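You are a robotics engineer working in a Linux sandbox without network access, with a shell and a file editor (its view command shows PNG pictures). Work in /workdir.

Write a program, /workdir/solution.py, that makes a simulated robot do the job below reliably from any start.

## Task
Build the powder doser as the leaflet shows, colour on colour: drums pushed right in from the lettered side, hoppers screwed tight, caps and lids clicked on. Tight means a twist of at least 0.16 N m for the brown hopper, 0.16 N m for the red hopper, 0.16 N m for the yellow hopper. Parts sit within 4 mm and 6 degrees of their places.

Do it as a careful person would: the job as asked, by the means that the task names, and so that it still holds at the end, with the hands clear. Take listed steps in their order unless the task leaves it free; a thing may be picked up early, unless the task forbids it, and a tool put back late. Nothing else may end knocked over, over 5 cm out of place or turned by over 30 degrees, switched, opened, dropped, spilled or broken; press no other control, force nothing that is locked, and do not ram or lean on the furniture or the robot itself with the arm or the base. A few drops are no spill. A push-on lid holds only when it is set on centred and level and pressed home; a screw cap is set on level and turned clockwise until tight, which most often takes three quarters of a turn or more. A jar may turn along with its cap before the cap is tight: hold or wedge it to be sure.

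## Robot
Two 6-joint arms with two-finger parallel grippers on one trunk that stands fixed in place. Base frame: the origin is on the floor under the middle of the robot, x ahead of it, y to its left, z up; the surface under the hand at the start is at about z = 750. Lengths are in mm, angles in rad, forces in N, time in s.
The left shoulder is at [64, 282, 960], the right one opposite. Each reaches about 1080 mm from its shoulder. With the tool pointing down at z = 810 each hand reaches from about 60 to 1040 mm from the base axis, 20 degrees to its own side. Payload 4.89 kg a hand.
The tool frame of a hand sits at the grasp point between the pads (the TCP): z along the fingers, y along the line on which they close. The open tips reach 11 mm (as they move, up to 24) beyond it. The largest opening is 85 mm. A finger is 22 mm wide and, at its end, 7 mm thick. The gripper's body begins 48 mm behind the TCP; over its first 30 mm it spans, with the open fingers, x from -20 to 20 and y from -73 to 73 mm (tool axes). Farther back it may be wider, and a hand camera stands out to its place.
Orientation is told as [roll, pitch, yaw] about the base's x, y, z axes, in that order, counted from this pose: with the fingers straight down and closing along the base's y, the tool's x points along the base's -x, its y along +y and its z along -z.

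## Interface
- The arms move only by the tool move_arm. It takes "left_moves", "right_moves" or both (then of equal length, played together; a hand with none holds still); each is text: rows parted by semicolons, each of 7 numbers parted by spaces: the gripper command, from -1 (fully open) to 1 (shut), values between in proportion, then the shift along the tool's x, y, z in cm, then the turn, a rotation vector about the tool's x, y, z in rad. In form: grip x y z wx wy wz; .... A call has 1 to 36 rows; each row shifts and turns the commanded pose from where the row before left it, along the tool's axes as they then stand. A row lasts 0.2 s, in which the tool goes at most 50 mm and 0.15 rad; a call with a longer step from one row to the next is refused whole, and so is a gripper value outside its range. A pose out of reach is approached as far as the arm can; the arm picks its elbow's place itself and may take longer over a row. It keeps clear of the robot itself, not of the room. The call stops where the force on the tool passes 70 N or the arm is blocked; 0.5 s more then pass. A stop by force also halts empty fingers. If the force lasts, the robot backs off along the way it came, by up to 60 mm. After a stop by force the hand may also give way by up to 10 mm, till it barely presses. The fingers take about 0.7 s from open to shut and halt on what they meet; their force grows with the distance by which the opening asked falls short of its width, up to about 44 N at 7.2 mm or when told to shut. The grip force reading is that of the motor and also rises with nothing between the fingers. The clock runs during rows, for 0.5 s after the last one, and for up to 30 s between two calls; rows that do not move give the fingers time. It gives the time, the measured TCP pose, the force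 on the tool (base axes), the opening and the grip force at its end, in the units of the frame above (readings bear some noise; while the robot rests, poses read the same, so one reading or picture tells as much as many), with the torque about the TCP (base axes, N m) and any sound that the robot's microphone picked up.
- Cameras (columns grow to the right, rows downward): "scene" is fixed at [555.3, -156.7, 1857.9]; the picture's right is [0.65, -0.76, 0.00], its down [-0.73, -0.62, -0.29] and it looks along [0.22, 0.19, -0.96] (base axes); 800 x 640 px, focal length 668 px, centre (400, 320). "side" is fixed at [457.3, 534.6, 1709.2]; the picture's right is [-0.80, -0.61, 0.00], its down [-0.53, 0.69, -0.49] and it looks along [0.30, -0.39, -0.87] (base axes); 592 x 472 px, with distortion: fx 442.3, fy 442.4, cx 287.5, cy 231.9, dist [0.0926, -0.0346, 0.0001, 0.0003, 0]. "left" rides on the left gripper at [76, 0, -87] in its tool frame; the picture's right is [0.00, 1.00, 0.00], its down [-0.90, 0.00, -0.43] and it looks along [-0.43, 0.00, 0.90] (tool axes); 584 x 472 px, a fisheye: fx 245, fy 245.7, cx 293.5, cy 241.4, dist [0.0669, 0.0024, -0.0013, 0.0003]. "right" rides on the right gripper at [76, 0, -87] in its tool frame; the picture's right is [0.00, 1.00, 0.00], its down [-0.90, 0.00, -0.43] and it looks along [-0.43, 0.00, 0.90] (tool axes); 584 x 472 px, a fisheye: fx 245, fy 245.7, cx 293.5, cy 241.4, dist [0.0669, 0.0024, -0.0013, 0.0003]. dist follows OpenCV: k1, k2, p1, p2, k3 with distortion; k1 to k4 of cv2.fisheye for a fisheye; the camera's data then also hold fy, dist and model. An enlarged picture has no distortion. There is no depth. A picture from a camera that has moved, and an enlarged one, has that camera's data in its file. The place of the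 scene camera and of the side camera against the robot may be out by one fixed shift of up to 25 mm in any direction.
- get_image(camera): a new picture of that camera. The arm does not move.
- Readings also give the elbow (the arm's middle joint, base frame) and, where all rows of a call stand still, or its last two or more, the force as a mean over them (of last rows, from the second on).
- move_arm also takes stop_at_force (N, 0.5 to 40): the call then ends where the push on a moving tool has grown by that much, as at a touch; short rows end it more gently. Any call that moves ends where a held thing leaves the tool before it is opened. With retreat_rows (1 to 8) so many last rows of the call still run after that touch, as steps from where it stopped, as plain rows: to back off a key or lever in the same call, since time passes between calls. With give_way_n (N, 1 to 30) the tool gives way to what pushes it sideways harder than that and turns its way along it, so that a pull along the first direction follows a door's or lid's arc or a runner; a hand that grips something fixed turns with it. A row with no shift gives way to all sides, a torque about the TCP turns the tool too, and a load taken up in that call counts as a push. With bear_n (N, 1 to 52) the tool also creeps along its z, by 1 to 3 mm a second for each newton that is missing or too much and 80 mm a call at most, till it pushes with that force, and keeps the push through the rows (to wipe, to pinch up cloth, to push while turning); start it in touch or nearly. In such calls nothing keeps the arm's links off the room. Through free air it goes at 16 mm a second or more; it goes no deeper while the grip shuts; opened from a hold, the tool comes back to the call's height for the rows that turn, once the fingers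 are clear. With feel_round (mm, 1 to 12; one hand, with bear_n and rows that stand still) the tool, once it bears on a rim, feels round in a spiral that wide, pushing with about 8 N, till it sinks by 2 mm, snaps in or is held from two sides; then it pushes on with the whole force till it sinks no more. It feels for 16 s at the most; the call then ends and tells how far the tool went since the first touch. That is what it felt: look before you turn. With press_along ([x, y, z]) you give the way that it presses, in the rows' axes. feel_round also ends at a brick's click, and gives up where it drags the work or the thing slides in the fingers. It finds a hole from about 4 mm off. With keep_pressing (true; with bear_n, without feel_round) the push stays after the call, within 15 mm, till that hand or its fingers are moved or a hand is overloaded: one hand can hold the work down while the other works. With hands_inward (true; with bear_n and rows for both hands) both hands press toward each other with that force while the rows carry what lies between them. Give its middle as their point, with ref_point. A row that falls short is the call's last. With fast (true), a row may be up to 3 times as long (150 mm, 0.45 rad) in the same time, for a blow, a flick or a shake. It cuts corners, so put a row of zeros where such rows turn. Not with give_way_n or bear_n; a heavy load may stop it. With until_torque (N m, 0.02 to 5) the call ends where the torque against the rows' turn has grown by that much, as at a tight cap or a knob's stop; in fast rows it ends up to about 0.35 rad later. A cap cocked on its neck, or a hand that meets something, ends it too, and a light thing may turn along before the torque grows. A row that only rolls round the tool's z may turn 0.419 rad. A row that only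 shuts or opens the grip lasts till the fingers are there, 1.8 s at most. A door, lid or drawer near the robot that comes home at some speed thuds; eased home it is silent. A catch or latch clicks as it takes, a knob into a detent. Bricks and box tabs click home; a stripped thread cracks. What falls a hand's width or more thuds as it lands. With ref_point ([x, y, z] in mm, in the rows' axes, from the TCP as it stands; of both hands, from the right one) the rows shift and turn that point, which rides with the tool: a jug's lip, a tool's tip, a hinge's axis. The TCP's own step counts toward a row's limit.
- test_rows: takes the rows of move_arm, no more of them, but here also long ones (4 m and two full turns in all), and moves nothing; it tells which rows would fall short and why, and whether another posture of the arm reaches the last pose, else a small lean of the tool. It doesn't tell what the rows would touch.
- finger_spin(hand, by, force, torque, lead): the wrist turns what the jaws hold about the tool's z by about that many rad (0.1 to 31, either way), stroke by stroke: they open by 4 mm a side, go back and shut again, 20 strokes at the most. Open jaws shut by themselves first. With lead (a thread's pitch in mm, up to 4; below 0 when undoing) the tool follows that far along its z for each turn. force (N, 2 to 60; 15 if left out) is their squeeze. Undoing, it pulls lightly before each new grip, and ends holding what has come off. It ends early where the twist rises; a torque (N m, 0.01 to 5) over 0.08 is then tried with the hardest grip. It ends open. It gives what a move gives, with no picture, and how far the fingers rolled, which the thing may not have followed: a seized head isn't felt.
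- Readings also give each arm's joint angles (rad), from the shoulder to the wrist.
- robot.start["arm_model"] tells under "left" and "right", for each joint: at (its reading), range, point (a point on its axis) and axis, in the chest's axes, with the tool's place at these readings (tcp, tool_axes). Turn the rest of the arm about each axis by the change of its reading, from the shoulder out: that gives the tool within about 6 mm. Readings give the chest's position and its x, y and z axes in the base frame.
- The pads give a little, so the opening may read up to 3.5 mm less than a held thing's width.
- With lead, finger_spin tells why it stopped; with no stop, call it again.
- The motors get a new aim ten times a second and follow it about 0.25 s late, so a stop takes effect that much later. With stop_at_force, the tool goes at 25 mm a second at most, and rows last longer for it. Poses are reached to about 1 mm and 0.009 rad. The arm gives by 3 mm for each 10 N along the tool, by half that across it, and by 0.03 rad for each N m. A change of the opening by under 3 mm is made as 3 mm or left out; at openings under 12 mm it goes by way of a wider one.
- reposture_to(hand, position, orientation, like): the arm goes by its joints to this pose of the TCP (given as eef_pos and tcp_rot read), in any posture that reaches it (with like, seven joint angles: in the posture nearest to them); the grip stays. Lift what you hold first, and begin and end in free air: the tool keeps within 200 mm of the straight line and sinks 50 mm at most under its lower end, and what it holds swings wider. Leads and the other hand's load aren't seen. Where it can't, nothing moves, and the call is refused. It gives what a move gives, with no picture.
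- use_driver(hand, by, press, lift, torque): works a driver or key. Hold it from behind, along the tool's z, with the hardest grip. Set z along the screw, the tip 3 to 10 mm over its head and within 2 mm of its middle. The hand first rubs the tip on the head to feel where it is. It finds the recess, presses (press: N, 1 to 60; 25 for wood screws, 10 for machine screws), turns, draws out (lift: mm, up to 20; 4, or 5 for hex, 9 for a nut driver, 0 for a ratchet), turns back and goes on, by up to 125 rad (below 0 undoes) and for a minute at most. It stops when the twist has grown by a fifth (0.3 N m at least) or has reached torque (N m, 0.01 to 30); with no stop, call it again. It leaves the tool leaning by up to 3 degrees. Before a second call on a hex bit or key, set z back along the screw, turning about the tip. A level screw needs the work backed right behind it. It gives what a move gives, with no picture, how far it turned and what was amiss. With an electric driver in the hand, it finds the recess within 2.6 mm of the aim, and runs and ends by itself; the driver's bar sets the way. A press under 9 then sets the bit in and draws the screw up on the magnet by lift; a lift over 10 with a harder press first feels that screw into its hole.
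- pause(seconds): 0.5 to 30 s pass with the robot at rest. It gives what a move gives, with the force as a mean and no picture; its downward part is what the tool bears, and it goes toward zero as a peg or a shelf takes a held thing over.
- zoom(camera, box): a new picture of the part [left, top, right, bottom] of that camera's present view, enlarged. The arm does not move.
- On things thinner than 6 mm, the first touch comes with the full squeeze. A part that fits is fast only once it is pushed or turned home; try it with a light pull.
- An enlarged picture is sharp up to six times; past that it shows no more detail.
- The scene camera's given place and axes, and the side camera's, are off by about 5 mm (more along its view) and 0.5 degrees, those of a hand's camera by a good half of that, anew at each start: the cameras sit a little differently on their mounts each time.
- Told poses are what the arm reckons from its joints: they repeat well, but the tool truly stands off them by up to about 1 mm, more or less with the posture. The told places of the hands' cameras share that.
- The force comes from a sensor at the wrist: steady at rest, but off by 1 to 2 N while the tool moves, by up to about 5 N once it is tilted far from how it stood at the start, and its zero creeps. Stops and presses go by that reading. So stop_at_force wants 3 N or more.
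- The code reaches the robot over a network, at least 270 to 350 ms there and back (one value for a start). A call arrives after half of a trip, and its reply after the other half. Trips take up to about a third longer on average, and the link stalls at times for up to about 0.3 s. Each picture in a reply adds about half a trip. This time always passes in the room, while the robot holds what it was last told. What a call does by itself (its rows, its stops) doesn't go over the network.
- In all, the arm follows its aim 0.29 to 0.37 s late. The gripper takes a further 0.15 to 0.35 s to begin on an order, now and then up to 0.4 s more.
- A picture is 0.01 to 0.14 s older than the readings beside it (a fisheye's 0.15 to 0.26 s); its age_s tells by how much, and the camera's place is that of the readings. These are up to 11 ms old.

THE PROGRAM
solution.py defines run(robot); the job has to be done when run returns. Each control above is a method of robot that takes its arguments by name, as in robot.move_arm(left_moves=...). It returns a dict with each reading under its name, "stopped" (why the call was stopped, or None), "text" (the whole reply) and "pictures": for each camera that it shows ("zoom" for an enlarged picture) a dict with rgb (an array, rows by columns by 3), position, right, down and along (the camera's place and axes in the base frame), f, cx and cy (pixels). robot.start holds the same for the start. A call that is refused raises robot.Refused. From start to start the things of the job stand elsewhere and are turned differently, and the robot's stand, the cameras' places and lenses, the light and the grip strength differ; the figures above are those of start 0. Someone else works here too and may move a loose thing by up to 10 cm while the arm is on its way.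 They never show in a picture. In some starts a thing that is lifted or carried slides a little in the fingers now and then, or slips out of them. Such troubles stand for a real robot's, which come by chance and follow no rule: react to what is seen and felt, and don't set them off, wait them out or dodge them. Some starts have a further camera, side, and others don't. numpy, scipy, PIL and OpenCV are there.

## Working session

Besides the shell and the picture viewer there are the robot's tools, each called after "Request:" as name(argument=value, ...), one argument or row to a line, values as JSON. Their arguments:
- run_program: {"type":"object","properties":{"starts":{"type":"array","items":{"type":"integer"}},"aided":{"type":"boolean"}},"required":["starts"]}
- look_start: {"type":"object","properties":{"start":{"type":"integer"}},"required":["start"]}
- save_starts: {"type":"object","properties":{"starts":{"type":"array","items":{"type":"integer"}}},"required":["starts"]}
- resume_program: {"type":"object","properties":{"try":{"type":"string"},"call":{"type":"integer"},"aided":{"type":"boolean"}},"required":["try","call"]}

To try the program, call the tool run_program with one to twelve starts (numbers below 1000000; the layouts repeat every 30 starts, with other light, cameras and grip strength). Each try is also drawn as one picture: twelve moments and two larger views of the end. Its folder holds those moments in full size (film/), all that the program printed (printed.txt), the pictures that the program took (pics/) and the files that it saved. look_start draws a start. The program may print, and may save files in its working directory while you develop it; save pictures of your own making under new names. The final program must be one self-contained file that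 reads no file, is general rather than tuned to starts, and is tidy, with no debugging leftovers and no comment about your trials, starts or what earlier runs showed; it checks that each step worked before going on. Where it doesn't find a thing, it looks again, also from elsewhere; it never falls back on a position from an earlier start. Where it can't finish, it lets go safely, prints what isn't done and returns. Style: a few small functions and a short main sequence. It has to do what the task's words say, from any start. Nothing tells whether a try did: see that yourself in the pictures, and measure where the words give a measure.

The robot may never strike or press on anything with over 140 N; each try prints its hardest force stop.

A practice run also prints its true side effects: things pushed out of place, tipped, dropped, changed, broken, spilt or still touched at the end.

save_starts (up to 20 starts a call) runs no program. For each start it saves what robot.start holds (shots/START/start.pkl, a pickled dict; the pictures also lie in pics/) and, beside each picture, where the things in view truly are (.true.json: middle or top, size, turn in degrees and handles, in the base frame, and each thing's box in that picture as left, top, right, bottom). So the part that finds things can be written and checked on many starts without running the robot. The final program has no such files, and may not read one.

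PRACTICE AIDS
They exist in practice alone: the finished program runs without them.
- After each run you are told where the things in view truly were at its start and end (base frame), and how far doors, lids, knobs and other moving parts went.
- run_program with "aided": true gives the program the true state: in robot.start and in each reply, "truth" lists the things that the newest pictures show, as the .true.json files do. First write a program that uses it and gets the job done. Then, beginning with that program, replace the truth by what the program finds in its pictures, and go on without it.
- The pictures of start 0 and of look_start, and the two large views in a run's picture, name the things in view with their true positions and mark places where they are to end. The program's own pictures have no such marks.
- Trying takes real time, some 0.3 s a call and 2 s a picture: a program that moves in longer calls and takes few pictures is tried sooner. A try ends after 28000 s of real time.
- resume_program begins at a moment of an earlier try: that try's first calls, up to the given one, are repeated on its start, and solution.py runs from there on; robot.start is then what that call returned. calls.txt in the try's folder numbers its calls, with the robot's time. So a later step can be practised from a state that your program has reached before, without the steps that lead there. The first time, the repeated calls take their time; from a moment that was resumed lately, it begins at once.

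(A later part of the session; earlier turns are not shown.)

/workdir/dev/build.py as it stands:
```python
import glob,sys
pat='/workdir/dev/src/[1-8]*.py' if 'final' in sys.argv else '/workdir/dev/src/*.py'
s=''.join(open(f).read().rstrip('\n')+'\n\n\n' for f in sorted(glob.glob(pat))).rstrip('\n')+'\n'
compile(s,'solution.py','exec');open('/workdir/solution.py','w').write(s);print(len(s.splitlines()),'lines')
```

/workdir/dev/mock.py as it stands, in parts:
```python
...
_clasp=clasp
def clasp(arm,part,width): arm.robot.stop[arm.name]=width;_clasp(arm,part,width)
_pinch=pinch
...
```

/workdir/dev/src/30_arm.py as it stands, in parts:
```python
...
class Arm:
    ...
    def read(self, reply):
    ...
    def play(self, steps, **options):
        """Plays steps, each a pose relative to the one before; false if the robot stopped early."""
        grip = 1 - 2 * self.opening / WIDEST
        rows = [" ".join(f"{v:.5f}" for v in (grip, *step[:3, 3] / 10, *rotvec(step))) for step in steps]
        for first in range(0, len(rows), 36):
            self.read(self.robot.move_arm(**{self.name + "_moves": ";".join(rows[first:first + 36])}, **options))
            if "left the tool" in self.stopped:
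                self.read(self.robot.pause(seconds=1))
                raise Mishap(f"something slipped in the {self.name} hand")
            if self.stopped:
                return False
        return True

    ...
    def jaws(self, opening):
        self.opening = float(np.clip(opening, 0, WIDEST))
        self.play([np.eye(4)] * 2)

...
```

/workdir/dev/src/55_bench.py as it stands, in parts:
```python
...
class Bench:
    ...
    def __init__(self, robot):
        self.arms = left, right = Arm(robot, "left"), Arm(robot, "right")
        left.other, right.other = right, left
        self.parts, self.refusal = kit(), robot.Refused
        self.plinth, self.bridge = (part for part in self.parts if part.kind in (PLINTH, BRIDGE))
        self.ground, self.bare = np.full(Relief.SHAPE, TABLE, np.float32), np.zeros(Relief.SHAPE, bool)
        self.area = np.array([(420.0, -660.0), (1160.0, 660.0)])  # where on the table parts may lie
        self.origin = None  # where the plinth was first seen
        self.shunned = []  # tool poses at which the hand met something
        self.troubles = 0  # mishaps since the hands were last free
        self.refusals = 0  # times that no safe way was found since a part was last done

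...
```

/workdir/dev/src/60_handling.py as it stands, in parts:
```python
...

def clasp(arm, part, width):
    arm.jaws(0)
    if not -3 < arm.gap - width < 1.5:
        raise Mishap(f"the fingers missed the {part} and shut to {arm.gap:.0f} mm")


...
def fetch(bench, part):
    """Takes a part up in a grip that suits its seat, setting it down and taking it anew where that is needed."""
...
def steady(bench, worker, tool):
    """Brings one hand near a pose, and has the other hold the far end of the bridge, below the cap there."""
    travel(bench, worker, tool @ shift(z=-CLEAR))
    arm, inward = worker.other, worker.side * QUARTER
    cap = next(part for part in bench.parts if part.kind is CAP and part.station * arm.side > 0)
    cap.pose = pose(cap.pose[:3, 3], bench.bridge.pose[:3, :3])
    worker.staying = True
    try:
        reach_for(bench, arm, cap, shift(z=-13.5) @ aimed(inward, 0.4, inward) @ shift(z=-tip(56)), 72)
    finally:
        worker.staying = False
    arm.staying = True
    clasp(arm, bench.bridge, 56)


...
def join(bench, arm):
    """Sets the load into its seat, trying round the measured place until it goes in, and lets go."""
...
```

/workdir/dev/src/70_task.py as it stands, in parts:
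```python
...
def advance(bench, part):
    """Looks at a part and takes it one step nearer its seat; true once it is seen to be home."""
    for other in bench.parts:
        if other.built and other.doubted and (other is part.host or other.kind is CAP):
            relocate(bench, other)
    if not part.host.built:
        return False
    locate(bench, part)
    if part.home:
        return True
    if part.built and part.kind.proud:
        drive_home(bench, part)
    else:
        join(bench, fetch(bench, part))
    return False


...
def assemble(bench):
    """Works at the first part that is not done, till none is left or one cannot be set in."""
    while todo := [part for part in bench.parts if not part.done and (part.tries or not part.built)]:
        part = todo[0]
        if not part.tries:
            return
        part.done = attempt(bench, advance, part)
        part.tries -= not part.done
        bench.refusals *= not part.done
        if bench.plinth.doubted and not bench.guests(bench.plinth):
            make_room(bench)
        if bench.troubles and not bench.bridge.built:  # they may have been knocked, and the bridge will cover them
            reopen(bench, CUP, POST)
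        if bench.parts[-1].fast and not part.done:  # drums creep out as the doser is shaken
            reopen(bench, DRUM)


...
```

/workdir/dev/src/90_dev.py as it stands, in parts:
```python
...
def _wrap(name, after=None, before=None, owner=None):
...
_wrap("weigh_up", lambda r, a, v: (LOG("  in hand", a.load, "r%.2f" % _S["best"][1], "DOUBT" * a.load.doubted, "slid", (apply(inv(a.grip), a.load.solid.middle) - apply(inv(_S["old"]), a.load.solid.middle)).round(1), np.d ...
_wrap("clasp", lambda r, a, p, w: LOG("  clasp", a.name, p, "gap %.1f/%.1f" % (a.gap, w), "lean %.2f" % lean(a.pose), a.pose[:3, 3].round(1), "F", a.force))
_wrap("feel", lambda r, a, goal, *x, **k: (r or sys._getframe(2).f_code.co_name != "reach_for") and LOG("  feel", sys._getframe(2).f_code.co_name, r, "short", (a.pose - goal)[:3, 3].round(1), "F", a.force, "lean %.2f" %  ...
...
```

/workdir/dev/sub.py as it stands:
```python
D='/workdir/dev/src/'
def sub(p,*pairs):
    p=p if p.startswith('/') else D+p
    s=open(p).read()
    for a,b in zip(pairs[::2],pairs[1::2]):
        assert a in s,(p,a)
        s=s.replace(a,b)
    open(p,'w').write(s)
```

```bash
cd /workdir; cp -r dev/src dev/src_045pre; python - <<'E'
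exec(open('/workdir/dev/sub.py').read())
sub('70_task.py','''        join(bench, fetch(bench, part))
    return False''','''        join(bench, fetch(bench, part))
    bench.refusals = 0
    return False''','''        bench.refusals *= not part.done
''','')
sub('55_bench.py','since a part was last done','since a part was last set in')
sub('30_arm.py','if "left the tool" in self.stopped:','if self.load and "left the tool" in self.stopped:')
sub('60_handling.py','''def clasp(arm, part, width):
    arm.jaws(0)
    if not -3 < arm.gap - width < 1.5:
''','''def clasp(bench, arm, part, width):
    arm.jaws(0)
    if not -3 < arm.gap - width < 1.5:
        bench.shunned.append(arm.pose)
''','    clasp(arm, part, width)\n    arm.load','    clasp(bench, arm, part, width)\n    arm.load','clasp(arm, bench.bridge, 56)','clasp(bench, arm, bench.bridge, 56)')
sub('90_dev.py','_wrap("clasp", lambda r, a, p, w:','_wrap("clasp", lambda r, b, a, p, w:')
sub('/workdir/dev/mock.py','def clasp(arm,part,width): arm.robot.stop[arm.name]=width;_clasp(arm,part,width)','def clasp(b,arm,part,width): arm.robot.stop[arm.name]=width;_clasp(b,arm,part,width)')
E
export OMP_NUM_THREADS=1; awk 'length>120' dev/src/[1-8]*.py
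( /usr/bin/time -v python dev/mock.py 0 2 4 9 13 > /tmp/m1.txt 2>&1 & /usr/bin/time -v python dev/mock.py rand 1 8 12 14 19 > /tmp/m2.txt 2>&1; wait ); grep -v "^\s[A-Z]" /tmp/m1.txt | cut -c1-260; grep "Maximum res" /tmp/m1.txt /tmp/m2.txt;  grep -v "^\s[A-Z]" /tmp/m2.txt | cut -c1-260
```

```text
bash: line 109: /usr/bin/time: No such file or directory
bash: line 109: /usr/bin/time: No such file or directory
```

```bash
cd /workdir; export OMP_NUM_THREADS=1; echo "import resource;print('MEM',resource.getrusage(0).ru_maxrss/1000)" >> dev/mock.py
( python dev/mock.py 0 2 4 9 13 > /tmp/m1.txt 2>&1 & python dev/mock.py rand 1 8 12 14 19 > /tmp/m2.txt 2>&1; wait ); cut -c1-230 /tmp/m1.txt /tmp/m2.txt
```

```text
START 0
   plinth False clear_way 0.1 [l w44 l0.00] set_down 0.0 DRAG plinth 46 drag 0.0
   bridge False up=[ 0. -0.  1.] DRAG bridge 63 drag 0.3
   bridge False up=[ 0. -0.  1.] plan 3.0 [l w56 l0.26] join 0.1
   brown hopper False up=[0.3 1.  0. ] plan 6.4 [l w79 l0.80] set_down 0.1 plan 1.3 [l w56 l0.79] join 0.6
   yellow hopper False up=[ 0.3  1.  -0. ] plan 3.7 [r w56 l0.03] set_down 0.0 plan 1.2 [r w56 l0.79] join 0.6
The doser is built.
   {'cup': '0/0 0/0 0/0', 'upright': '0/0 0/0', 'bridge': '-75/0', 'cap': '0/0 0/0', 'housing': '0/0 0/0 0/0', 'drum': '75/70 75/70 75/70', 'hopper': '0/0 0/0 0/0', 'lid': '0/0 0/0 0/0'}
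  calls 578 rows 4830 pics 230 cpu 30
START 2
   plinth False DRAG plinth 26 drag 0.0
   bridge False up=[ 0. -0.  1.] DRAG bridge 21 drag 0.3
   drum False up=[-0.1  0.9 -0.5] plan 8.7 [r w53 l0.79] set_down 0.5 plan 1.3 [l w26 l0.24] join 0.8 roll=-0
   drum False up=[-0.1  0.8 -0.6] plan 8.7 [r w53 l0.86] set_down 0.5 plan 1.6 [r w26 l0.20] join 1.2 roll=-0
   red hopper False up=[ 0.  1. -0.] plan 3.9 [r w56 l0.23] set_down 0.1 plan 1.3 [l w56 l0.79] join 0.7
   brown hopper False up=[0.3 1.  0. ] plan 6.0 [l w56 l0.51] set_down 0.1 plan 1.4 [r w56 l0.79] join 0.7
The doser is built.
   {'cup': '0/0 0/0 0/0', 'upright': '0/0 0/0', 'bridge': '75/0', 'cap': '0/0 0/0', 'housing': '0/0 0/0 0/0', 'drum': '75/70 75/70 75/70', 'hopper': '0/0 0/0 0/0', 'lid': '0/0 0/0 0/0'}
  calls 602 rows 5173 pics 234 cpu 31
START 4
   plinth False clear_way 0.0 [l w53 l0.02] set_down 0.0 DRAG plinth 34 drag 0.0
   bridge False up=[ 0. -0.  1.] DRAG bridge 36 drag 0.3
   drum False up=[-0.1 -0.   1. ] plan 4.5 [r w20 l0.33] set_down 0.2 plan 0.4 [l w26 l0.09] join 0.4 roll=0
   brown hopper False up=[-0.1  1.   0.2] plan 3.0 [l w56 l0.65] join 0.6
The doser is built.
   {'cup': '0/0 0/0 0/0', 'upright': '0/0 0/0', 'bridge': '-75/0', 'cap': '0/0 0/0', 'housing': '0/0 0/0 0/0', 'drum': '75/70 0/0 0/0', 'hopper': '0/0 0/0 0/0', 'lid': '0/0 0/0 0/0'}
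  calls 564 rows 4694 pics 226 cpu 27
START 9
   bridge False up=[ 0. -0.  1.] DRAG bridge 8 drag 0.3
   cap False up=[ 0. -1.  0.] plan 6.1 [r w23 l0.26] set_down 0.0 plan 2.5 [r w23 l0.79] join 1.3
The doser is built.
   {'cup': '0/0 0/0 0/0', 'upright': '0/0 0/0', 'bridge': '75/0', 'cap': '0/0 0/0', 'housing': '0/0 0/70 0/0', 'drum': '0/0 150/70 150/70', 'hopper': '0/0 0/0 0/0', 'lid': '0/0 0/0 0/0'}
  calls 546 rows 4544 pics 219 cpu 29
START 13
   cap False up=[-0. -0. -1.] plan 8.3 [l w23 l0.80] set_down 0.7 plan 2.5 [l w23 l0.79] join 1.3
   drum False up=[-0.3 -0.8 -0.5] plan 9.1 [r w53 l0.40] set_down 0.7 plan 2.3 [r w26 l0.31] join 1.5 roll=0
   brown hopper False up=[-0.  1. -0.] plan 3.7 [l w56 l0.02] set_down 0.0 plan 1.2 [l w56 l0.79] join 0.6
The doser is built.
   {'cup': '0/0 0/0 0/0', 'upright': '0/0 0/0', 'bridge': '-75/0', 'cap': '0/0 0/0', 'housing': '0/0 0/70 0/70', 'drum': '0/0 150/70 0/0', 'hopper': '0/0 0/0 0/0', 'lid': '0/0 0/0 0/0'}
  calls 562 rows 4559 pics 224 cpu 30
MEM 271.392
START 1
   cup False up=[ 0.  -1.  -0.1] plan 4.2 [l w53 l0.13] set_down 0.2 plan 1.1 [l w53 l0.65] join 0.7
   cap False up=[ 0.  0. -1.] plan 8.2 [l w23 l0.79] set_down 0.7 plan 2.5 [l w23 l0.79] join 1.3
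   red housing False up=[-0. -0. -1.] plan 5.0 [r w44 l0.79] set_down 0.8 plan 1.3 [r w44 l0.79] join 0.6
   brown housing False up=[ 0.  0. -1.] plan 5.7 [l w44 l0.79] set_down 0.7 plan 1.6 [l w44 l0.79] join 0.7
   drum False up=[-0.1  0.9 -0.5] plan 11.2 [r w26 l0.28] set_down 0.1 plan 8.2 [l w53 l0.79] set_down 0.4 plan 1.2 [l w26 l0.24] join 0.8 roll=-0
   drum False up=[-0.1  0.6 -0.8] plan 12.3 [l w20 l0.13] set_down 0.9 plan 8.2 [l w53 l0.53] set_down 0.3 plan 1.9 [l w26 l0.28] join 1.4 roll=-0
   red hopper False up=[ 0.  0. -1.] plan 5.1 [r w56 l0.79] set_down 0.9 plan 1.3 [r w56 l0.79] join 0.6
   yellow hopper False up=[ 0.  0. -1.] plan 5.0 [r w56 l0.79] set_down 0.9 plan 1.5 [l w56 l0.79] join 0.8
   red lid False up=[ 0.   0.6 -0.8] plan 5.8 [l w58 l0.41] set_down 0.8 !tips plan 0.4 [r w18 l0.26] join 0.1
   brown lid False up=[ 0.  0. -1.] plan 6.3 [l w58 l1.05] set_down 0.9 !tips plan 0.0 [l w18 l0.00] join 0.0
The doser is built.
   {'cup': '0/0 0/0 0/0', 'upright': '0/0 0/0', 'bridge': '-75/0', 'cap': '0/0 0/0', 'housing': '0/0 0/0 0/0', 'drum': '75/70 150/70 75/70', 'hopper': '0/0 0/0 0/0', 'lid': '0/0 0/0 0/0'}
  calls 684 rows 5775 pics 260 cpu 42
START 8
   cup False up=[ 0.  0. -1.] plan 8.0 [l w45 l0.79] set_down 0.9 plan 1.1 [l w53 l0.65] join 0.6
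   cap False up=[0. 1. 0.] plan 5.0 [l w23 l0.00] set_down 0.0 plan 2.4 [l w23 l0.79] join 1.2
   red housing False up=[ 0.  0. -1.] plan 5.1 [r w44 l0.79] set_down 0.8 plan 1.2 [l w44 l0.79] join 0.6
   yellow housing False up=[-0. -0. -1.] plan 9.1 [r w44 l0.26] set_down 0.1 plan 5.4 [l w44 l0.79] set_down 0.8 plan 1.7 [r w44 l0.79] join 1.0
   drum False up=[-0.1  0.3 -0.9] plan 10.7 [r w53 l0.96] set_down 0.8 plan 2.3 [l w26 l0.31] join 1.5 roll=0
   drum False up=[-0.1 -0.3 -0.9] plan 11.5 [l w53 l0.96] set_down 0.8 plan 2.9 [r w26 l0.31] join 2.0 roll=0
   drum False up=[-0.1  0.   1. ] plan 3.6 [r w20 l0.09] set_down 0.1 plan 0.7 [r w26 l0.09] join 0.4 roll=0
   red lid False up=[ 0.   0.6 -0.8] plan 5.3 [l w58 l0.67] set_down 0.4 !tips plan 0.0 [l w18 l0.00] join 0.0
   brown lid False up=[ 0.  0. -1.] plan 6.3 [l w58 l1.05] set_down 0.9 !tips plan 0.0 [l w18 l0.00] join 0.0
   yellow lid False up=[ 0.   0.6 -0.8] plan 5.4 [r w58 l0.45] set_down 0.9 !tips plan 0.0 [l w18 l0.00] join 0.0
The doser is built.
   {'cup': '0/0 0/0 0/0', 'upright': '0/0 0/0', 'bridge': '-75/0', 'cap': '0/0 75/0', 'housing': '0/0 0/70 0/0', 'drum': '0/0 0/0 150/70', 'hopper': '0/0 0/0 0/0', 'lid': '0/0 0/0 0/0'}
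  calls 676 rows 5659 pics 256 cpu 38
START 12
   bridge False up=[ 0. -0.  1.] plan 3.2 [l w56 l0.26] join 0.1
   cap False up=[ 0.  0. -1.] plan 8.0 [r w23 l0.79] set_down 0.7 plan 2.6 [r w23 l0.79] join 1.3
   red housing False up=[ 0.  0. -1.] plan 8.8 [r w44 l0.52] set_down 0.3 plan 5.0 [r w44 l0.79] set_down 0.7 plan 1.3 [l w44 l0.79] join 0.6
   brown housing False up=[0. 1. 0.] plan 4.4 [l w44 l0.00] set_down 0.0 plan 1.6 [l w44 l0.79] join 0.7
   yellow housing False up=[1. 0. 0.] plan 4.1 [r w44 l0.79] set_down 0.7 plan 0.4 [r w44 l0.00] join 0.1
   drum False up=[-0.1 -1.  -0.2] plan 7.6 [r w53 l0.44] set_down 0.5 plan 1.2 [r w26 l0.24] join 0.8 roll=-0
   drum False up=[-0.1 -0.6  0.8] plan 5.7 [l w20 l0.20] set_down 0.1 plan 0.7 [l w26 l0.13] join 0.5 roll=-0
   drum False up=[-0.1 -0.9 -0.5] plan 10.5 [r w26 l0.28] set_down 0.0 plan 7.5 [l w53 l0.44] set_down 0.5 plan 1.1 [r w26 l0.24] join 0.8 roll=-0
   red hopper False up=[ 0.  0. -1.] plan 5.1 [r w56 l0.79] set_down 0.9 plan 1.3 [r w56 l0.79] join 0.6
   brown hopper False up=[ 0.  0. -1.] plan 5.4 [l w56 l0.79] set_down 0.9 plan 1.5 [l w56 l0.79] join 0.6
   red lid False up=[ 0.   0.6 -0.8] plan 5.7 [l w58 l0.41] set_down 0.9 !tips plan 0.2 [l w18 l0.00] join 0.2
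   brown lid False up=[ 0.  0. -1.] plan 6.3 [l w58 l1.05] set_down 0.9 !tips plan 0.0 [l w18 l0.00] join 0.0
   yellow lid False up=[ 0.   0.6 -0.8] plan 5.8 [r w58 l0.67] set_down 0.5 !tips plan 0.4 [r w18 l0.00] join 0.4
The doser is built.
   {'cup': '0/0 0/0 0/0', 'upright': '0/0 0/0', 'bridge': '75/0', 'cap': '0/0 0/0', 'housing': '0/0 0/0 0/70', 'drum': '75/70 75/70 75/70', 'hopper': '0/0 0/0 0/0', 'lid': '0/0 0/0 0/0'}
  calls 710 rows 5859 pics 268 cpu 44
START 14
   cup False up=[ 0.  0. -1.] plan 8.0 [l w45 l0.79] set_down 0.9 plan 1.0 [l w53 l0.65] join 0.6
   cup False up=[ 0.  0. -1.] plan 8.0 [l w45 l0.79] set_down 0.9 plan 1.1 [l w53 l0.65] join 0.6
   cup False up=[ 0.  -1.  -0.1] plan 4.0 [r w53 l0.13] set_down 0.1 plan 1.1 [r w53 l0.65] join 0.6
   cap False up=[ 0.  0. -1.] plan 7.5 [l w23 l0.79] set_down 0.7 plan 2.5 [l w23 l0.79] join 1.2
   cap False up=[ 0.  0. -1.] plan 7.5 [r w23 l0.79] set_down 0.6 plan 2.5 [r w23 l0.79] join 1.3
   red housing False up=[ 0. -0. -1.] plan 5.7 [l w44 l0.79] set_down 0.7 plan 1.7 [l w44 l0.79] join 0.7
   yellow housing False up=[ 0.  0. -1.] plan 6.0 [r w44 l0.79] set_down 0.9 plan 1.6 [r w44 l0.79] join 0.7
   drum False up=[-0.1 -1.   0.2] plan 6.3 [r w26 l0.36] join 3.7 roll=0
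   drum False !route(travel 9 -61 at [669. -44. 876.] via [[650.0, -10.0, 906.0], [600.0, -10.0, 906.0], [430.0, -520.0, 1050.0]])
   drum False up=[-0.1 -0.6 -0.8] plan 9.4 [l w53 l0.62] set_down 0.7 plan 2.2 [r w26 l0.17] join 2.2 roll=0
   drum False up=[-0.1 -0.3 -0.9] plan 10.1 [r w53 l0.96] set_down 0.7 plan 1.8 [r w26 l0.28] join 1.4 roll=0
   red hopper False up=[ 0. -1. -0.] plan 5.7 [r w79 l0.00] set_down 0.0 plan 1.3 [r w56 l0.79] join 0.6
   yellow hopper False up=[ 0.  0. -1.] plan 5.0 [r w56 l0.79] set_down 0.9 plan 1.3 [r w56 l0.79] join 0.6
The doser is built.
   {'cup': '0/0 0/0 0/0', 'upright': '0/0 0/0', 'bridge': '-75/0', 'cap': '0/0 0/70', 'housing': '150/0 0/70 0/0', 'drum': '150/70 150/70 150/70', 'hopper': '0/0 0/0 0/0', 'lid': '0/0 0/0 0/0'}
  calls 678 rows 5689 pics 256 cpu 40
START 19
   plinth False DRAG plinth 42 drag 0.0
   bridge False up=[ 0. -0.  1.] DRAG bridge 44 drag 0.3
   bridge False up=[ 0. -0.  1.] plan 3.2 [r w56 l0.26] join 0.1
   cap False up=[ 0.  0. -1.] plan 7.5 [r w23 l0.79] set_down 0.6 plan 2.5 [r w23 l0.79] join 1.2
   brown housing False up=[ 0.  0. -1.] plan 9.3 [l w44 l0.52] set_down 0.4 plan 5.4 [r w44 l0.79] set_down 0.7 plan 1.7 [l w44 l0.79] join 1.0
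   yellow housing False up=[ 0. -0. -1.] plan 7.9 [r w44 l0.00] set_down 0.0 plan 5.4 [r w44 l0.79] set_down 0.8 plan 1.8 [r w44 l0.79] join 1.0
   drum False up=[-0.1 -1.  -0.2] plan 7.9 [r w53 l0.44] set_down 0.5 plan 1.2 [r w26 l0.24] join 0.7 roll=-0
   drum False up=[-0.1  0.6 -0.8] plan 9.7 [l w53 l0.62] set_down 0.7 plan 1.8 [l w26 l0.28] join 1.4 roll=-0
   drum False up=[-0.1  1.   0.2] plan 5.2 [r w26 l0.13] set_down 0.1 plan 2.3 [l w26 l0.17] join 2.3 roll=-0
   red hopper False up=[ 0.  0. -1.] plan 7.6 [r w56 l0.00] set_down 0.0 plan 5.0 [r w56 l0.79] set_down 0.8 plan 1.3 [l w56 l0.79] join 0.6
   red lid False up=[ 0.   0.6 -0.8] plan 5.9 [l w58 l0.41] set_down 0.8 !tips plan 0.4 [r w18 l0.26] join 0.1
   brown lid False up=[ 0.  0. -1.] plan 6.9 [l w58 l1.05] set_down 0.8 !tips plan 0.4 [l w18 l0.26] join 0.1
   yellow lid False up=[ 0.   0.6 -0.8] plan 5.3 [r w58 l0.67] set_down 0.5 !tips plan 0.0 [r w18 l0.00] join 0.0
The doser is built.
   {'cup': '0/0 0/0 0/70', 'upright': '0/0 0/0', 'bridge': '-75/0', 'cap': '0/0 0/0', 'housing': '0/0 0/0 0/0', 'drum': '75/70 150/70 75/70', 'hopper': '0/0 0/0 0/0', 'lid': '0/0 0/0 0/0'}
  calls 724 rows 6172 pics 270 cpu 37
MEM 271.072
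```

```bash
cd /workdir; python dev/build.py; wc -l solution.py; python -c "import solution" ; rm -f log.txt fits.pkl; cp -r dev/src dev/src_045; rm -rf dev/src_045pre
```

```text
2175 lines
2175 solution.py
```

Request:
run_program(
  starts=[90,93,95,96,97,101,102,104,105,108],
)

```text
start 90: the program ran to its end; ended at 2444 s after 1046 calls; force stops 0; side effects: none; picture: runs/045_start90/film.png
truly, at the start (base frame, mm): doser plinth middle [864.0, 52.0, 758.0], turned -90.0 degrees; doser bridge middle [989.0, 56.0, 758.0], turned -91.0 degrees; beech upright middle [955.0, 265.0, 813.0], turned -90.0 degrees; beech upright middle [955.0, -165.0, 813.0], turned -90.0 degrees; portion cup middle [730.0, 295.0, 778.0], turned 104.0 degrees; brown valve housing middle [736.0, 109.0, 779.0], turned 140.0 degrees; dosing drum middle [723.0, 388.0, 770.0], turned -118.0 degrees; portion cup middle [1005.0, 339.0, 774.0], turned 64.0 degrees; red valve housing middle [692.0, -148.0, 779.0], turned -174.0 degrees; dosing drum middle [693.0, -233.0, 762.0], turned -166.0 degrees; portion cup middle [694.0, -18.0, 768.0], turned -156.0 degrees; yellow valve housing middle [684.0, -405.0, 779.0], turned -105.0 degrees; dosing drum middle [755.0, -295.0, 776.0], turned -90.0 degrees; black locking cap middle [1018.0, 406.0, 758.0], turned 152.0 degrees; black locking cap middle [904.0, -237.0, 768.0], turned -69.0 degrees; brown hopper middle [1082.0, 485.0, 778.0], turned 3.0 degrees
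truly, at the end (base frame, mm): doser plinth middle [824.0, 53.0, 758.0], turned -90.0 degrees; doser bridge middle [824.0, 53.0, 844.0], turned -91.0 degrees; beech upright middle [825.0, 198.0, 809.0], turned -90.0 degrees; beech upright middle [823.0, -93.0, 809.0], turned -90.0 degrees; portion cup middle [824.0, 52.0, 774.0], turned 93.0 degrees; brown valve housing middle [825.0, 138.0, 866.0], turned -91.0 degrees; dosing drum middle [814.0, 138.0, 868.0], turned -91.0 degrees; portion cup middle [825.0, 137.0, 774.0], turned 65.0 degrees; red valve housing middle [824.0, 53.0, 866.0], turned -91.0 degrees; dosing drum middle [811.0, 53.0, 868.0], turned 89.0 degrees; portion cup middle [824.0, -32.0, 774.0], turned -158.0 degrees; yellow valve housing middle [823.0, -32.0, 866.0], turned -91.0 degrees; dosing drum middle [810.0, -32.0, 868.0], turned -91.0 degrees; black locking cap middle [825.0, 198.0, 861.0], turned 111.0 degrees; black locking cap middle [823.0, -93.0, 861.0], turned -122.0 degrees; brown hopper middle [825.0, 138.0, 925.0], turned 127.0 degrees
Mishap: the drum is not where it was
The doser is built.

start 93: the program ran to its end; ended at 2778 s after 1143 calls; force stops 0; side effects: none; picture: runs/045_start93/film.png
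truly, at the start (base frame, mm): doser plinth middle [767.0, 6.0, 758.0], turned -92.0 degrees; doser bridge middle [875.0, 0.0, 758.0], turned -90.0 degrees; beech upright middle [848.0, 234.0, 813.0], turned -92.0 degrees; beech upright middle [833.0, -226.0, 813.0], turned -88.0 degrees; portion cup middle [613.0, 492.0, 768.0], turned 4.0 degrees; brown valve housing middle [871.0, 488.0, 779.0], turned 131.0 degrees; dosing drum middle [651.0, 335.0, 776.0], turned -92.0 degrees; portion cup middle [842.0, 396.0, 778.0], turned 53.0 degrees; red valve housing middle [784.0, -342.0, 789.0], turned -114.0 degrees; dosing drum middle [583.0, -301.0, 767.0], turned -84.0 degrees; portion cup middle [617.0, -197.0, 774.0], turned -144.0 degrees; yellow valve housing middle [954.0, -297.0, 779.0], turned -3.0 degrees; dosing drum middle [639.0, -364.0, 776.0], turned -88.0 degrees; black locking cap middle [929.0, 313.0, 758.0], turned 89.0 degrees; black locking cap middle [884.0, -300.0, 758.0], turned 68.0 degrees; brown hopper middle [952.0, 413.0, 778.0], turned 124.0 degrees
truly, at the end (base frame, mm): doser plinth middle [767.0, 6.0, 758.0], turned -92.0 degrees; doser bridge middle [767.0, 6.0, 844.0], turned -93.0 degrees; beech upright middle [773.0, 151.0, 809.0], turned -92.0 degrees; beech upright middle [761.0, -139.0, 809.0], turned -92.0 degrees; portion cup middle [770.0, 91.0, 774.0], turned -37.0 degrees; brown valve housing middle [771.0, 91.0, 866.0], turned -94.0 degrees; dosing drum middle [758.0, 92.0, 868.0], turned -94.0 degrees; portion cup middle [767.0, 6.0, 774.0], turned 28.0 degrees; red valve housing middle [767.0, 6.0, 866.0], turned -93.0 degrees; dosing drum middle [755.0, 7.0, 868.0], turned -93.0 degrees; portion cup middle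 [764.0, -79.0, 774.0], turned 174.0 degrees; yellow valve housing middle [763.0, -79.0, 866.0], turned -95.0 degrees; dosing drum middle [751.0, -78.0, 868.0], turned -95.0 degrees; black locking cap middle [773.0, 151.0, 861.0], turned 29.0 degrees; black locking cap middle [761.0, -139.0, 861.0], turned 81.0 degrees; brown hopper middle [771.0, 91.0, 925.0], turned -21.0 degrees
Not done: bridge, cap, cap, red housing, brown housing, yellow housing, drum, drum, drum, red hopper, brown hopper, yellow hopper, red lid, brown lid, yellow lid

start 95: the program ran to its end; ended at 2350 s after 995 calls; force stops 0; side effects: none; picture: runs/045_start95/film.png
truly, at the start (base frame, mm): doser plinth middle [726.0, 52.0, 758.0], turned -85.0 degrees; doser bridge middle [865.0, 43.0, 758.0], turned -88.0 degrees; beech upright middle [838.0, 270.0, 813.0], turned -93.0 degrees; beech upright middle [855.0, -165.0, 813.0], turned -90.0 degrees; portion cup middle [604.0, 24.0, 768.0], turned -106.0 degrees; brown valve housing middle [758.0, 487.0, 789.0], turned 89.0 degrees; dosing drum middle [644.0, 376.0, 776.0], turned -93.0 degrees; portion cup middle [588.0, 196.0, 768.0], turned 171.0 degrees; red valve housing middle [942.0, -253.0, 779.0], turned 144.0 degrees; dosing drum middle [599.0, -164.0, 762.0], turned -26.0 degrees; portion cup middle [716.0, -168.0, 778.0], turned 2.0 degrees; yellow valve housing middle [946.0, -336.0, 779.0], turned -100.0 degrees; dosing drum middle [570.0, -276.0, 762.0], turned 9.0 degrees; black locking cap middle [928.0, 456.0, 758.0], turned 158.0 degrees; black locking cap middle [794.0, -161.0, 768.0], turned 96.0 degrees; brown hopper middle [867.0, 518.0, 778.0], turned 61.0 degrees
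truly, at the end (base frame, mm): doser plinth middle [726.0, 52.0, 758.0], turned -85.0 degrees; doser bridge middle [727.0, 52.0, 844.0], turned -85.0 degrees; beech upright middle [713.0, 196.0, 809.0], turned -85.0 degrees; beech upright middle [739.0, -93.0, 809.0], turned -85.0 degrees; portion cup middle [726.0, 52.0, 774.0], turned -105.0 degrees; brown valve housing middle [718.0, 136.0, 866.0], turned -86.0 degrees; dosing drum middle [707.0, 135.0, 868.0], turned -86.0 degrees; portion cup middle [718.0, 137.0, 774.0], turned 160.0 degrees; red valve housing middle [727.0, 52.0, 866.0], turned -85.0 degrees; dosing drum middle [714.0, 51.0, 868.0], turned -85.0 degrees; portion cup middle [734.0, -33.0, 774.0], turned 35.0 degrees; yellow valve housing middle [735.0, -33.0, 866.0], turned -86.0 degrees; dosing drum middle [723.0, -34.0, 868.0], turned -86.0 degrees; black locking cap middle [713.0, 196.0, 861.0], turned -76.0 degrees; black locking cap middle [739.0, -93.0, 861.0], turned 166.0 degrees; brown hopper middle [718.0, 136.0, 925.0], turned 22.0 degrees
The doser is built.

start 96: the program ran to its end; ended at 2226 s after 954 calls; force stops 0; side effects: none; picture: runs/045_start96/film.png
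truly, at the start (base frame, mm): doser plinth middle [749.0, -8.0, 758.0], turned -91.0 degrees; doser bridge middle [865.0, -9.0, 758.0], turned -91.0 degrees; beech upright middle [861.0, 207.0, 813.0], turned -90.0 degrees; beech upright middle [855.0, -215.0, 813.0], turned -90.0 degrees; portion cup middle [611.0, 148.0, 768.0], turned -68.0 degrees; brown valve housing middle [692.0, 235.0, 789.0], turned 27.0 degrees; dosing drum middle [661.0, 302.0, 776.0], turned -90.0 degrees; portion cup middle [955.0, 392.0, 768.0], turned -25.0 degrees; red valve housing middle [690.0, -430.0, 789.0], turned -151.0 degrees; dosing drum middle [571.0, -199.0, 762.0], turned -9.0 degrees; portion cup middle [921.0, -290.0, 768.0], turned -144.0 degrees; yellow valve housing middle [632.0, -137.0, 779.0], turned 17.0 degrees; dosing drum middle [655.0, -345.0, 776.0], turned -90.0 degrees; black locking cap middle [826.0, 304.0, 768.0], turned -89.0 degrees; black locking cap middle [835.0, -307.0, 768.0], turned -86.0 degrees; brown hopper middle [860.0, 403.0, 799.0], turned -90.0 degrees
truly, at the end (base frame, mm): doser plinth middle [747.0, -9.0, 758.0], turned -92.0 degrees; doser bridge middle [749.0, -8.0, 844.0], turned -92.0 degrees; beech upright middle [752.0, 137.0, 809.0], turned -92.0 degrees; beech upright middle [743.0, -153.0, 809.0], turned -92.0 degrees; portion cup middle [749.0, -9.0, 774.0], turned -74.0 degrees; brown valve housing middle [751.0, 77.0, 866.0], turned -92.0 degrees; dosing drum middle [738.0, 77.0, 868.0], turned -92.0 degrees; portion cup middle [751.0, 76.0, 774.0], turned -38.0 degrees; red valve housing middle [749.0, -9.0, 866.0], turned -92.0 degrees; dosing drum middle [737.0, -8.0, 868.0], turned -92.0 degrees; portion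 cup middle [746.0, -94.0, 774.0], turned -172.0 degrees; yellow valve housing middle [746.0, -93.0, 866.0], turned -92.0 degrees; dosing drum middle [733.0, -93.0, 868.0], turned -92.0 degrees; black locking cap middle [752.0, 137.0, 861.0], turned -76.0 degrees; black locking cap middle [743.0, -153.0, 861.0], turned -172.0 degrees; brown hopper middle [751.0, 77.0, 925.0], turned 41.0 degrees
The doser is built.

start 97: the program ran to its end; ended at 2219 s after 927 calls; force stops 0; side effects: none; picture: runs/045_start97/film.png
truly, at the start (base frame, mm): doser plinth middle [739.0, -46.0, 758.0], turned -93.0 degrees; doser bridge middle [880.0, -45.0, 758.0], turned -93.0 degrees; beech upright middle [842.0, 174.0, 813.0], turned -89.0 degrees; beech upright middle [855.0, -265.0, 813.0], turned -90.0 degrees; portion cup middle [571.0, 152.0, 768.0], turned 122.0 degrees; brown valve housing middle [658.0, 207.0, 789.0], turned -167.0 degrees; dosing drum middle [702.0, 340.0, 772.0], turned -94.0 degrees; portion cup middle [769.0, 411.0, 774.0], turned -6.0 degrees; red valve housing middle [607.0, -43.0, 779.0], turned 174.0 degrees; dosing drum middle [655.0, -345.0, 776.0], turned -90.0 degrees; portion cup middle [592.0, -215.0, 768.0], turned 138.0 degrees; yellow valve housing middle [858.0, -339.0, 789.0], turned -174.0 degrees; dosing drum middle [655.0, -395.0, 776.0], turned -90.0 degrees; black locking cap middle [843.0, 268.0, 768.0], turned 99.0 degrees; black locking cap middle [938.0, -370.0, 758.0], turned -159.0 degrees; brown hopper middle [872.0, 430.0, 780.0], turned 65.0 degrees
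truly, at the end (base frame, mm): doser plinth middle [739.0, -46.0, 758.0], turned -93.0 degrees; doser bridge middle [738.0, -46.0, 844.0], turned -93.0 degrees; beech upright middle [746.0, 99.0, 809.0], turned -93.0 degrees; beech upright middle [731.0, -191.0, 809.0], turned -93.0 degrees; portion cup middle [739.0, -45.0, 774.0], turned 119.0 degrees; brown valve housing middle [742.0, 39.0, 866.0], turned -93.0 degrees; dosing drum middle [730.0, 40.0, 868.0], turned -93.0 degrees; portion cup middle [744.0, 39.0, 774.0], turned -100.0 degrees; red valve housing middle [738.0, -46.0, 866.0], turned -94.0 degrees; dosing drum middle [724.0, -45.0, 868.0], turned -94.0 degrees; portion cup middle [734.0, -131.0, 774.0], turned 140.0 degrees; yellow valve housing middle [734.0, -131.0, 866.0], turned -94.0 degrees; dosing drum middle [720.0, -130.0, 868.0], turned -94.0 degrees; black locking cap middle [746.0, 99.0, 861.0], turned 79.0 degrees; black locking cap middle [731.0, -191.0, 861.0], turned -93.0 degrees; brown hopper middle [742.0, 39.0, 925.0], turned -6.0 degrees
The doser is built.

start 101: the program ran to its end; ended at 2362 s after 1017 calls; force stops 0; side effects: none; picture: runs/045_start101/film.png
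truly, at the start (base frame, mm): doser plinth middle [724.0, 103.0, 758.0], turned -87.0 degrees; doser bridge middle [871.0, 100.0, 758.0], turned -89.0 degrees; beech upright middle [855.0, 315.0, 813.0], turned -90.0 degrees; beech upright middle [863.0, -110.0, 813.0], turned -90.0 degrees; portion cup middle [590.0, 189.0, 768.0], turned 57.0 degrees; brown valve housing middle [931.0, 486.0, 779.0], turned -89.0 degrees; dosing drum middle [656.0, 410.0, 776.0], turned -90.0 degrees; portion cup middle [622.0, 589.0, 768.0], turned -148.0 degrees; red valve housing middle [555.0, -273.0, 779.0], turned -79.0 degrees; dosing drum middle [574.0, -139.0, 762.0], turned 8.0 degrees; portion cup middle [630.0, -388.0, 768.0], turned 45.0 degrees; yellow valve housing middle [616.0, -20.0, 779.0], turned 164.0 degrees; dosing drum middle [664.0, -240.0, 776.0], turned -90.0 degrees; black locking cap middle [887.0, 419.0, 768.0], turned 20.0 degrees; black locking cap middle [789.0, -188.0, 768.0], turned -150.0 degrees; brown hopper middle [828.0, 567.0, 778.0], turned 111.0 degrees
truly, at the end (base frame, mm): doser plinth middle [724.0, 103.0, 758.0], turned -87.0 degrees; doser bridge middle [724.0, 103.0, 844.0], turned -87.0 degrees; beech upright middle [716.0, 248.0, 809.0], turned -87.0 degrees; beech upright middle [732.0, -42.0, 809.0], turned -87.0 degrees; portion cup middle [724.0, 103.0, 774.0], turned 60.0 degrees; brown valve housing middle [720.0, 188.0, 866.0], turned -89.0 degrees; dosing drum middle [708.0, 187.0, 868.0], turned -89.0 degrees; portion cup middle [720.0, 188.0, 774.0], turned 165.0 degrees; red valve housing middle [724.0, 103.0, 866.0], turned -88.0 degrees; dosing drum middle [712.0, 102.0, 868.0], turned -88.0 degrees;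 portion cup middle [730.0, 19.0, 774.0], turned 93.0 degrees; yellow valve housing middle [728.0, 18.0, 866.0], turned -89.0 degrees; dosing drum middle [716.0, 17.0, 868.0], turned -89.0 degrees; black locking cap middle [716.0, 248.0, 861.0], turned 84.0 degrees; black locking cap middle [732.0, -42.0, 861.0], turned -113.0 degrees; brown hopper middle [720.0, 188.0, 925.0], turned -72.0 degrees
Mishap: the cup has shifted in the fingers
Mishap: the cup has shifted in the fingers
The doser is built.

start 102: the program ran to its end; ended at 2432 s after 1064 calls; force stops 0; side effects: none; picture: runs/045_start102/film.png
truly, at the start (base frame, mm): doser plinth middle [798.0, 45.0, 758.0], turned -87.0 degrees; doser bridge middle [925.0, 50.0, 758.0], turned -90.0 degrees; beech upright middle [905.0, 265.0, 813.0], turned -90.0 degrees; beech upright middle [905.0, -165.0, 813.0], turned -90.0 degrees; portion cup middle [650.0, 243.0, 773.0], turned 126.0 degrees; brown valve housing middle [910.0, 318.0, 789.0], turned 43.0 degrees; dosing drum middle [719.0, 412.0, 772.0], turned 68.0 degrees; portion cup middle [775.0, 510.0, 773.0], turned 23.0 degrees; red valve housing middle [1008.0, -234.0, 779.0], turned 144.0 degrees; dosing drum middle [613.0, -213.0, 762.0], turned 17.0 degrees; portion cup middle [639.0, 50.0, 768.0], turned 87.0 degrees; yellow valve housing middle [624.0, -127.0, 779.0], turned 46.0 degrees; dosing drum middle [705.0, -295.0, 776.0], turned -90.0 degrees; black locking cap middle [872.0, 393.0, 768.0], turned 105.0 degrees; black locking cap middle [849.0, -158.0, 768.0], turned 114.0 degrees; brown hopper middle [1036.0, 473.0, 778.0], turned -165.0 degrees
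truly, at the end (base frame, mm): doser plinth middle [798.0, 45.0, 758.0], turned -88.0 degrees; doser bridge middle [800.0, 45.0, 844.0], turned -88.0 degrees; beech upright middle [793.0, 190.0, 809.0], turned -88.0 degrees; beech upright middle [804.0, -100.0, 809.0], turned -88.0 degrees; portion cup middle [799.0, 44.0, 774.0], turned 119.0 degrees; brown valve housing middle [796.0, 130.0, 866.0], turned -88.0 degrees; dosing drum middle [785.0, 129.0, 868.0], turned -88.0 degrees; portion cup middle [795.0, 130.0, 774.0], turned -33.0 degrees; red valve housing middle [800.0, 45.0, 866.0], turned -89.0 degrees; dosing drum middle [788.0, 45.0, 868.0], turned -89.0 degrees; portion cup middle [802.0, -40.0, 774.0], turned 79.0 degrees; yellow valve housing middle [803.0, -40.0, 866.0], turned -89.0 degrees; dosing drum middle [792.0, -41.0, 868.0], turned -89.0 degrees; black locking cap middle [793.0, 190.0, 861.0], turned -13.0 degrees; black locking cap middle [804.0, -100.0, 861.0], turned 141.0 degrees; brown hopper middle [796.0, 130.0, 925.0], turned 106.0 degrees
Mishap: the fingers missed the cap and shut to 0 mm
The doser is built.

start 104: the program ran to its end; ended at 2277 s after 936 calls; force stops 0; side effects: none; picture: runs/045_start104/film.png
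truly, at the start (base frame, mm): doser plinth middle [695.0, 50.0, 758.0], turned -90.0 degrees; doser bridge middle [819.0, 44.0, 758.0], turned -87.0 degrees; beech upright middle [818.0, 268.0, 813.0], turned -88.0 degrees; beech upright middle [805.0, -165.0, 813.0], turned -90.0 degrees; portion cup middle [618.0, 272.0, 778.0], turned -88.0 degrees; brown valve housing middle [557.0, 160.0, 779.0], turned 74.0 degrees; dosing drum middle [616.0, 357.0, 776.0], turned -88.0 degrees; portion cup middle [525.0, 267.0, 768.0], turned -13.0 degrees; red valve housing middle [587.0, -52.0, 779.0], turned 40.0 degrees; dosing drum middle [574.0, -186.0, 771.0], turned 61.0 degrees; portion cup middle [869.0, -239.0, 768.0], turned -56.0 degrees; yellow valve housing middle [879.0, -320.0, 779.0], turned 29.0 degrees; dosing drum middle [605.0, -295.0, 776.0], turned -90.0 degrees; black locking cap middle [833.0, 360.0, 768.0], turned 143.0 degrees; black locking cap middle [782.0, -263.0, 768.0], turned -58.0 degrees; brown hopper middle [871.0, 460.0, 782.0], turned -20.0 degrees
truly, at the end (base frame, mm): doser plinth middle [695.0, 50.0, 758.0], turned -90.0 degrees; doser bridge middle [695.0, 50.0, 844.0], turned -90.0 degrees; beech upright middle [695.0, 195.0, 809.0], turned -90.0 degrees; beech upright middle [695.0, -95.0, 809.0], turned -90.0 degrees; portion cup middle [695.0, 136.0, 774.0], turned -122.0 degrees; brown valve housing middle [695.0, 135.0, 866.0], turned -90.0 degrees; dosing drum middle [683.0, 135.0, 868.0], turned -90.0 degrees; portion cup middle [696.0, 50.0, 774.0], turned -20.0 degrees; red valve housing middle [695.0, 50.0, 866.0], turned -91.0 degrees; dosing drum middle [684.0, 50.0, 868.0], turned -91.0 degrees; portion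 cup middle [696.0, -35.0, 774.0], turned 8.0 degrees; yellow valve housing middle [695.0, -35.0, 866.0], turned -90.0 degrees; dosing drum middle [684.0, -35.0, 868.0], turned -90.0 degrees; black locking cap middle [695.0, 195.0, 861.0], turned 105.0 degrees; black locking cap middle [695.0, -95.0, 861.0], turned 0.0 degrees; brown hopper middle [695.0, 135.0, 925.0], turned -5.0 degrees
The doser is built.

start 105: the program ran to its end; ended at 2575 s after 1086 calls; force stops 0; side effects: none; picture: runs/045_start105/film.png
truly, at the start (base frame, mm): doser plinth middle [745.0, 50.0, 758.0], turned -90.0 degrees; doser bridge middle [881.0, 59.0, 758.0], turned -93.0 degrees; beech upright middle [840.0, 281.0, 813.0], turned -93.0 degrees; beech upright middle [860.0, -180.0, 813.0], turned -95.0 degrees; portion cup middle [566.0, 189.0, 768.0], turned -145.0 degrees; brown valve housing middle [631.0, -13.0, 779.0], turned -31.0 degrees; dosing drum middle [683.0, 420.0, 772.0], turned -171.0 degrees; portion cup middle [761.0, 501.0, 778.0], turned 142.0 degrees; red valve housing middle [952.0, -302.0, 779.0], turned -111.0 degrees; dosing drum middle [654.0, -241.0, 776.0], turned -95.0 degrees; portion cup middle [723.0, -169.0, 778.0], turned -80.0 degrees; yellow valve housing middle [562.0, -185.0, 779.0], turned 97.0 degrees; dosing drum middle [649.0, -290.0, 776.0], turned -95.0 degrees; black locking cap middle [815.0, 378.0, 768.0], turned 35.0 degrees; black locking cap middle [796.0, -258.0, 768.0], turned 15.0 degrees; brown hopper middle [867.0, 472.0, 788.0], turned 157.0 degrees
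truly, at the end (base frame, mm): doser plinth middle [745.0, 50.0, 758.0], turned -90.0 degrees; doser bridge middle [746.0, 50.0, 844.0], turned -90.0 degrees; beech upright middle [746.0, 195.0, 809.0], turned -90.0 degrees; beech upright middle [745.0, -95.0, 809.0], turned -90.0 degrees; portion cup middle [745.0, 50.0, 774.0], turned -149.0 degrees; brown valve housing middle [745.0, 135.0, 866.0], turned -91.0 degrees; dosing drum middle [733.0, 135.0, 868.0], turned -91.0 degrees; portion cup middle [746.0, 135.0, 774.0], turned 71.0 degrees; red valve housing middle [746.0, 50.0, 866.0], turned -90.0 degrees; dosing drum middle [734.0, 50.0, 868.0], turned -90.0 degrees; portion cup middle [745.0, -35.0, 774.0], turned -54.0 degrees; yellow valve housing middle [746.0, -35.0, 866.0], turned -90.0 degrees; dosing drum middle [735.0, -35.0, 868.0], turned 90.0 degrees; black locking cap middle [746.0, 195.0, 861.0], turned -32.0 degrees; black locking cap middle [745.0, -95.0, 861.0], turned 2.0 degrees; brown hopper middle [745.0, 135.0, 925.0], turned -48.0 degrees
Mishap: the drum slipped out of the fingers
The doser is built.

start 108: the program ran to its end; ended at 2593 s after 1058 calls; force stops 0; side effects: none; picture: runs/045_start108/film.png
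truly, at the start (base frame, mm): doser plinth middle [782.0, 102.0, 758.0], turned -88.0 degrees; doser bridge middle [921.0, 112.0, 758.0], turned -90.0 degrees; beech upright middle [905.0, 315.0, 813.0], turned -90.0 degrees; beech upright middle [905.0, -115.0, 813.0], turned -90.0 degrees; portion cup middle [627.0, 216.0, 768.0], turned -122.0 degrees; brown valve housing middle [875.0, 385.0, 789.0], turned 86.0 degrees; dosing drum middle [706.0, 410.0, 776.0], turned -90.0 degrees; portion cup middle [629.0, 309.0, 768.0], turned 108.0 degrees; red valve housing middle [613.0, -266.0, 779.0], turned -50.0 degrees; dosing drum middle [704.0, -153.0, 772.0], turned -165.0 degrees; portion cup middle [613.0, -170.0, 768.0], turned -47.0 degrees; yellow valve housing middle [675.0, -61.0, 779.0], turned -7.0 degrees; dosing drum middle [705.0, -245.0, 776.0], turned -90.0 degrees; black locking cap middle [953.0, 425.0, 758.0], turned -79.0 degrees; black locking cap middle [935.0, -190.0, 768.0], turned 159.0 degrees; brown hopper middle [992.0, 496.0, 778.0], turned 92.0 degrees
truly, at the end (base frame, mm): doser plinth middle [772.0, 102.0, 758.0], turned -88.0 degrees; doser bridge middle [772.0, 103.0, 844.0], turned -87.0 degrees; beech upright middle [766.0, 247.0, 809.0], turned -88.0 degrees; beech upright middle [778.0, -42.0, 809.0], turned -88.0 degrees; portion cup middle [772.0, 102.0, 774.0], turned -134.0 degrees; brown valve housing middle [769.0, 187.0, 866.0], turned -87.0 degrees; dosing drum middle [757.0, 187.0, 868.0], turned -87.0 degrees; portion cup middle [769.0, 187.0, 774.0], turned 78.0 degrees; red valve housing middle [772.0, 103.0, 866.0], turned -89.0 degrees; dosing drum middle [760.0, 102.0, 868.0], turned -89.0 degrees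; portion cup middle [776.0, 17.0, 774.0], turned -21.0 degrees; yellow valve housing middle [777.0, 18.0, 866.0], turned -87.0 degrees; dosing drum middle [765.0, 17.0, 868.0], turned -87.0 degrees; black locking cap middle [766.0, 247.0, 861.0], turned -12.0 degrees; black locking cap middle [778.0, -42.0, 861.0], turned -148.0 degrees; brown hopper middle [769.0, 187.0, 925.0], turned -32.0 degrees
Mishap: the red hopper slipped out of the fingers
The doser is built.
```

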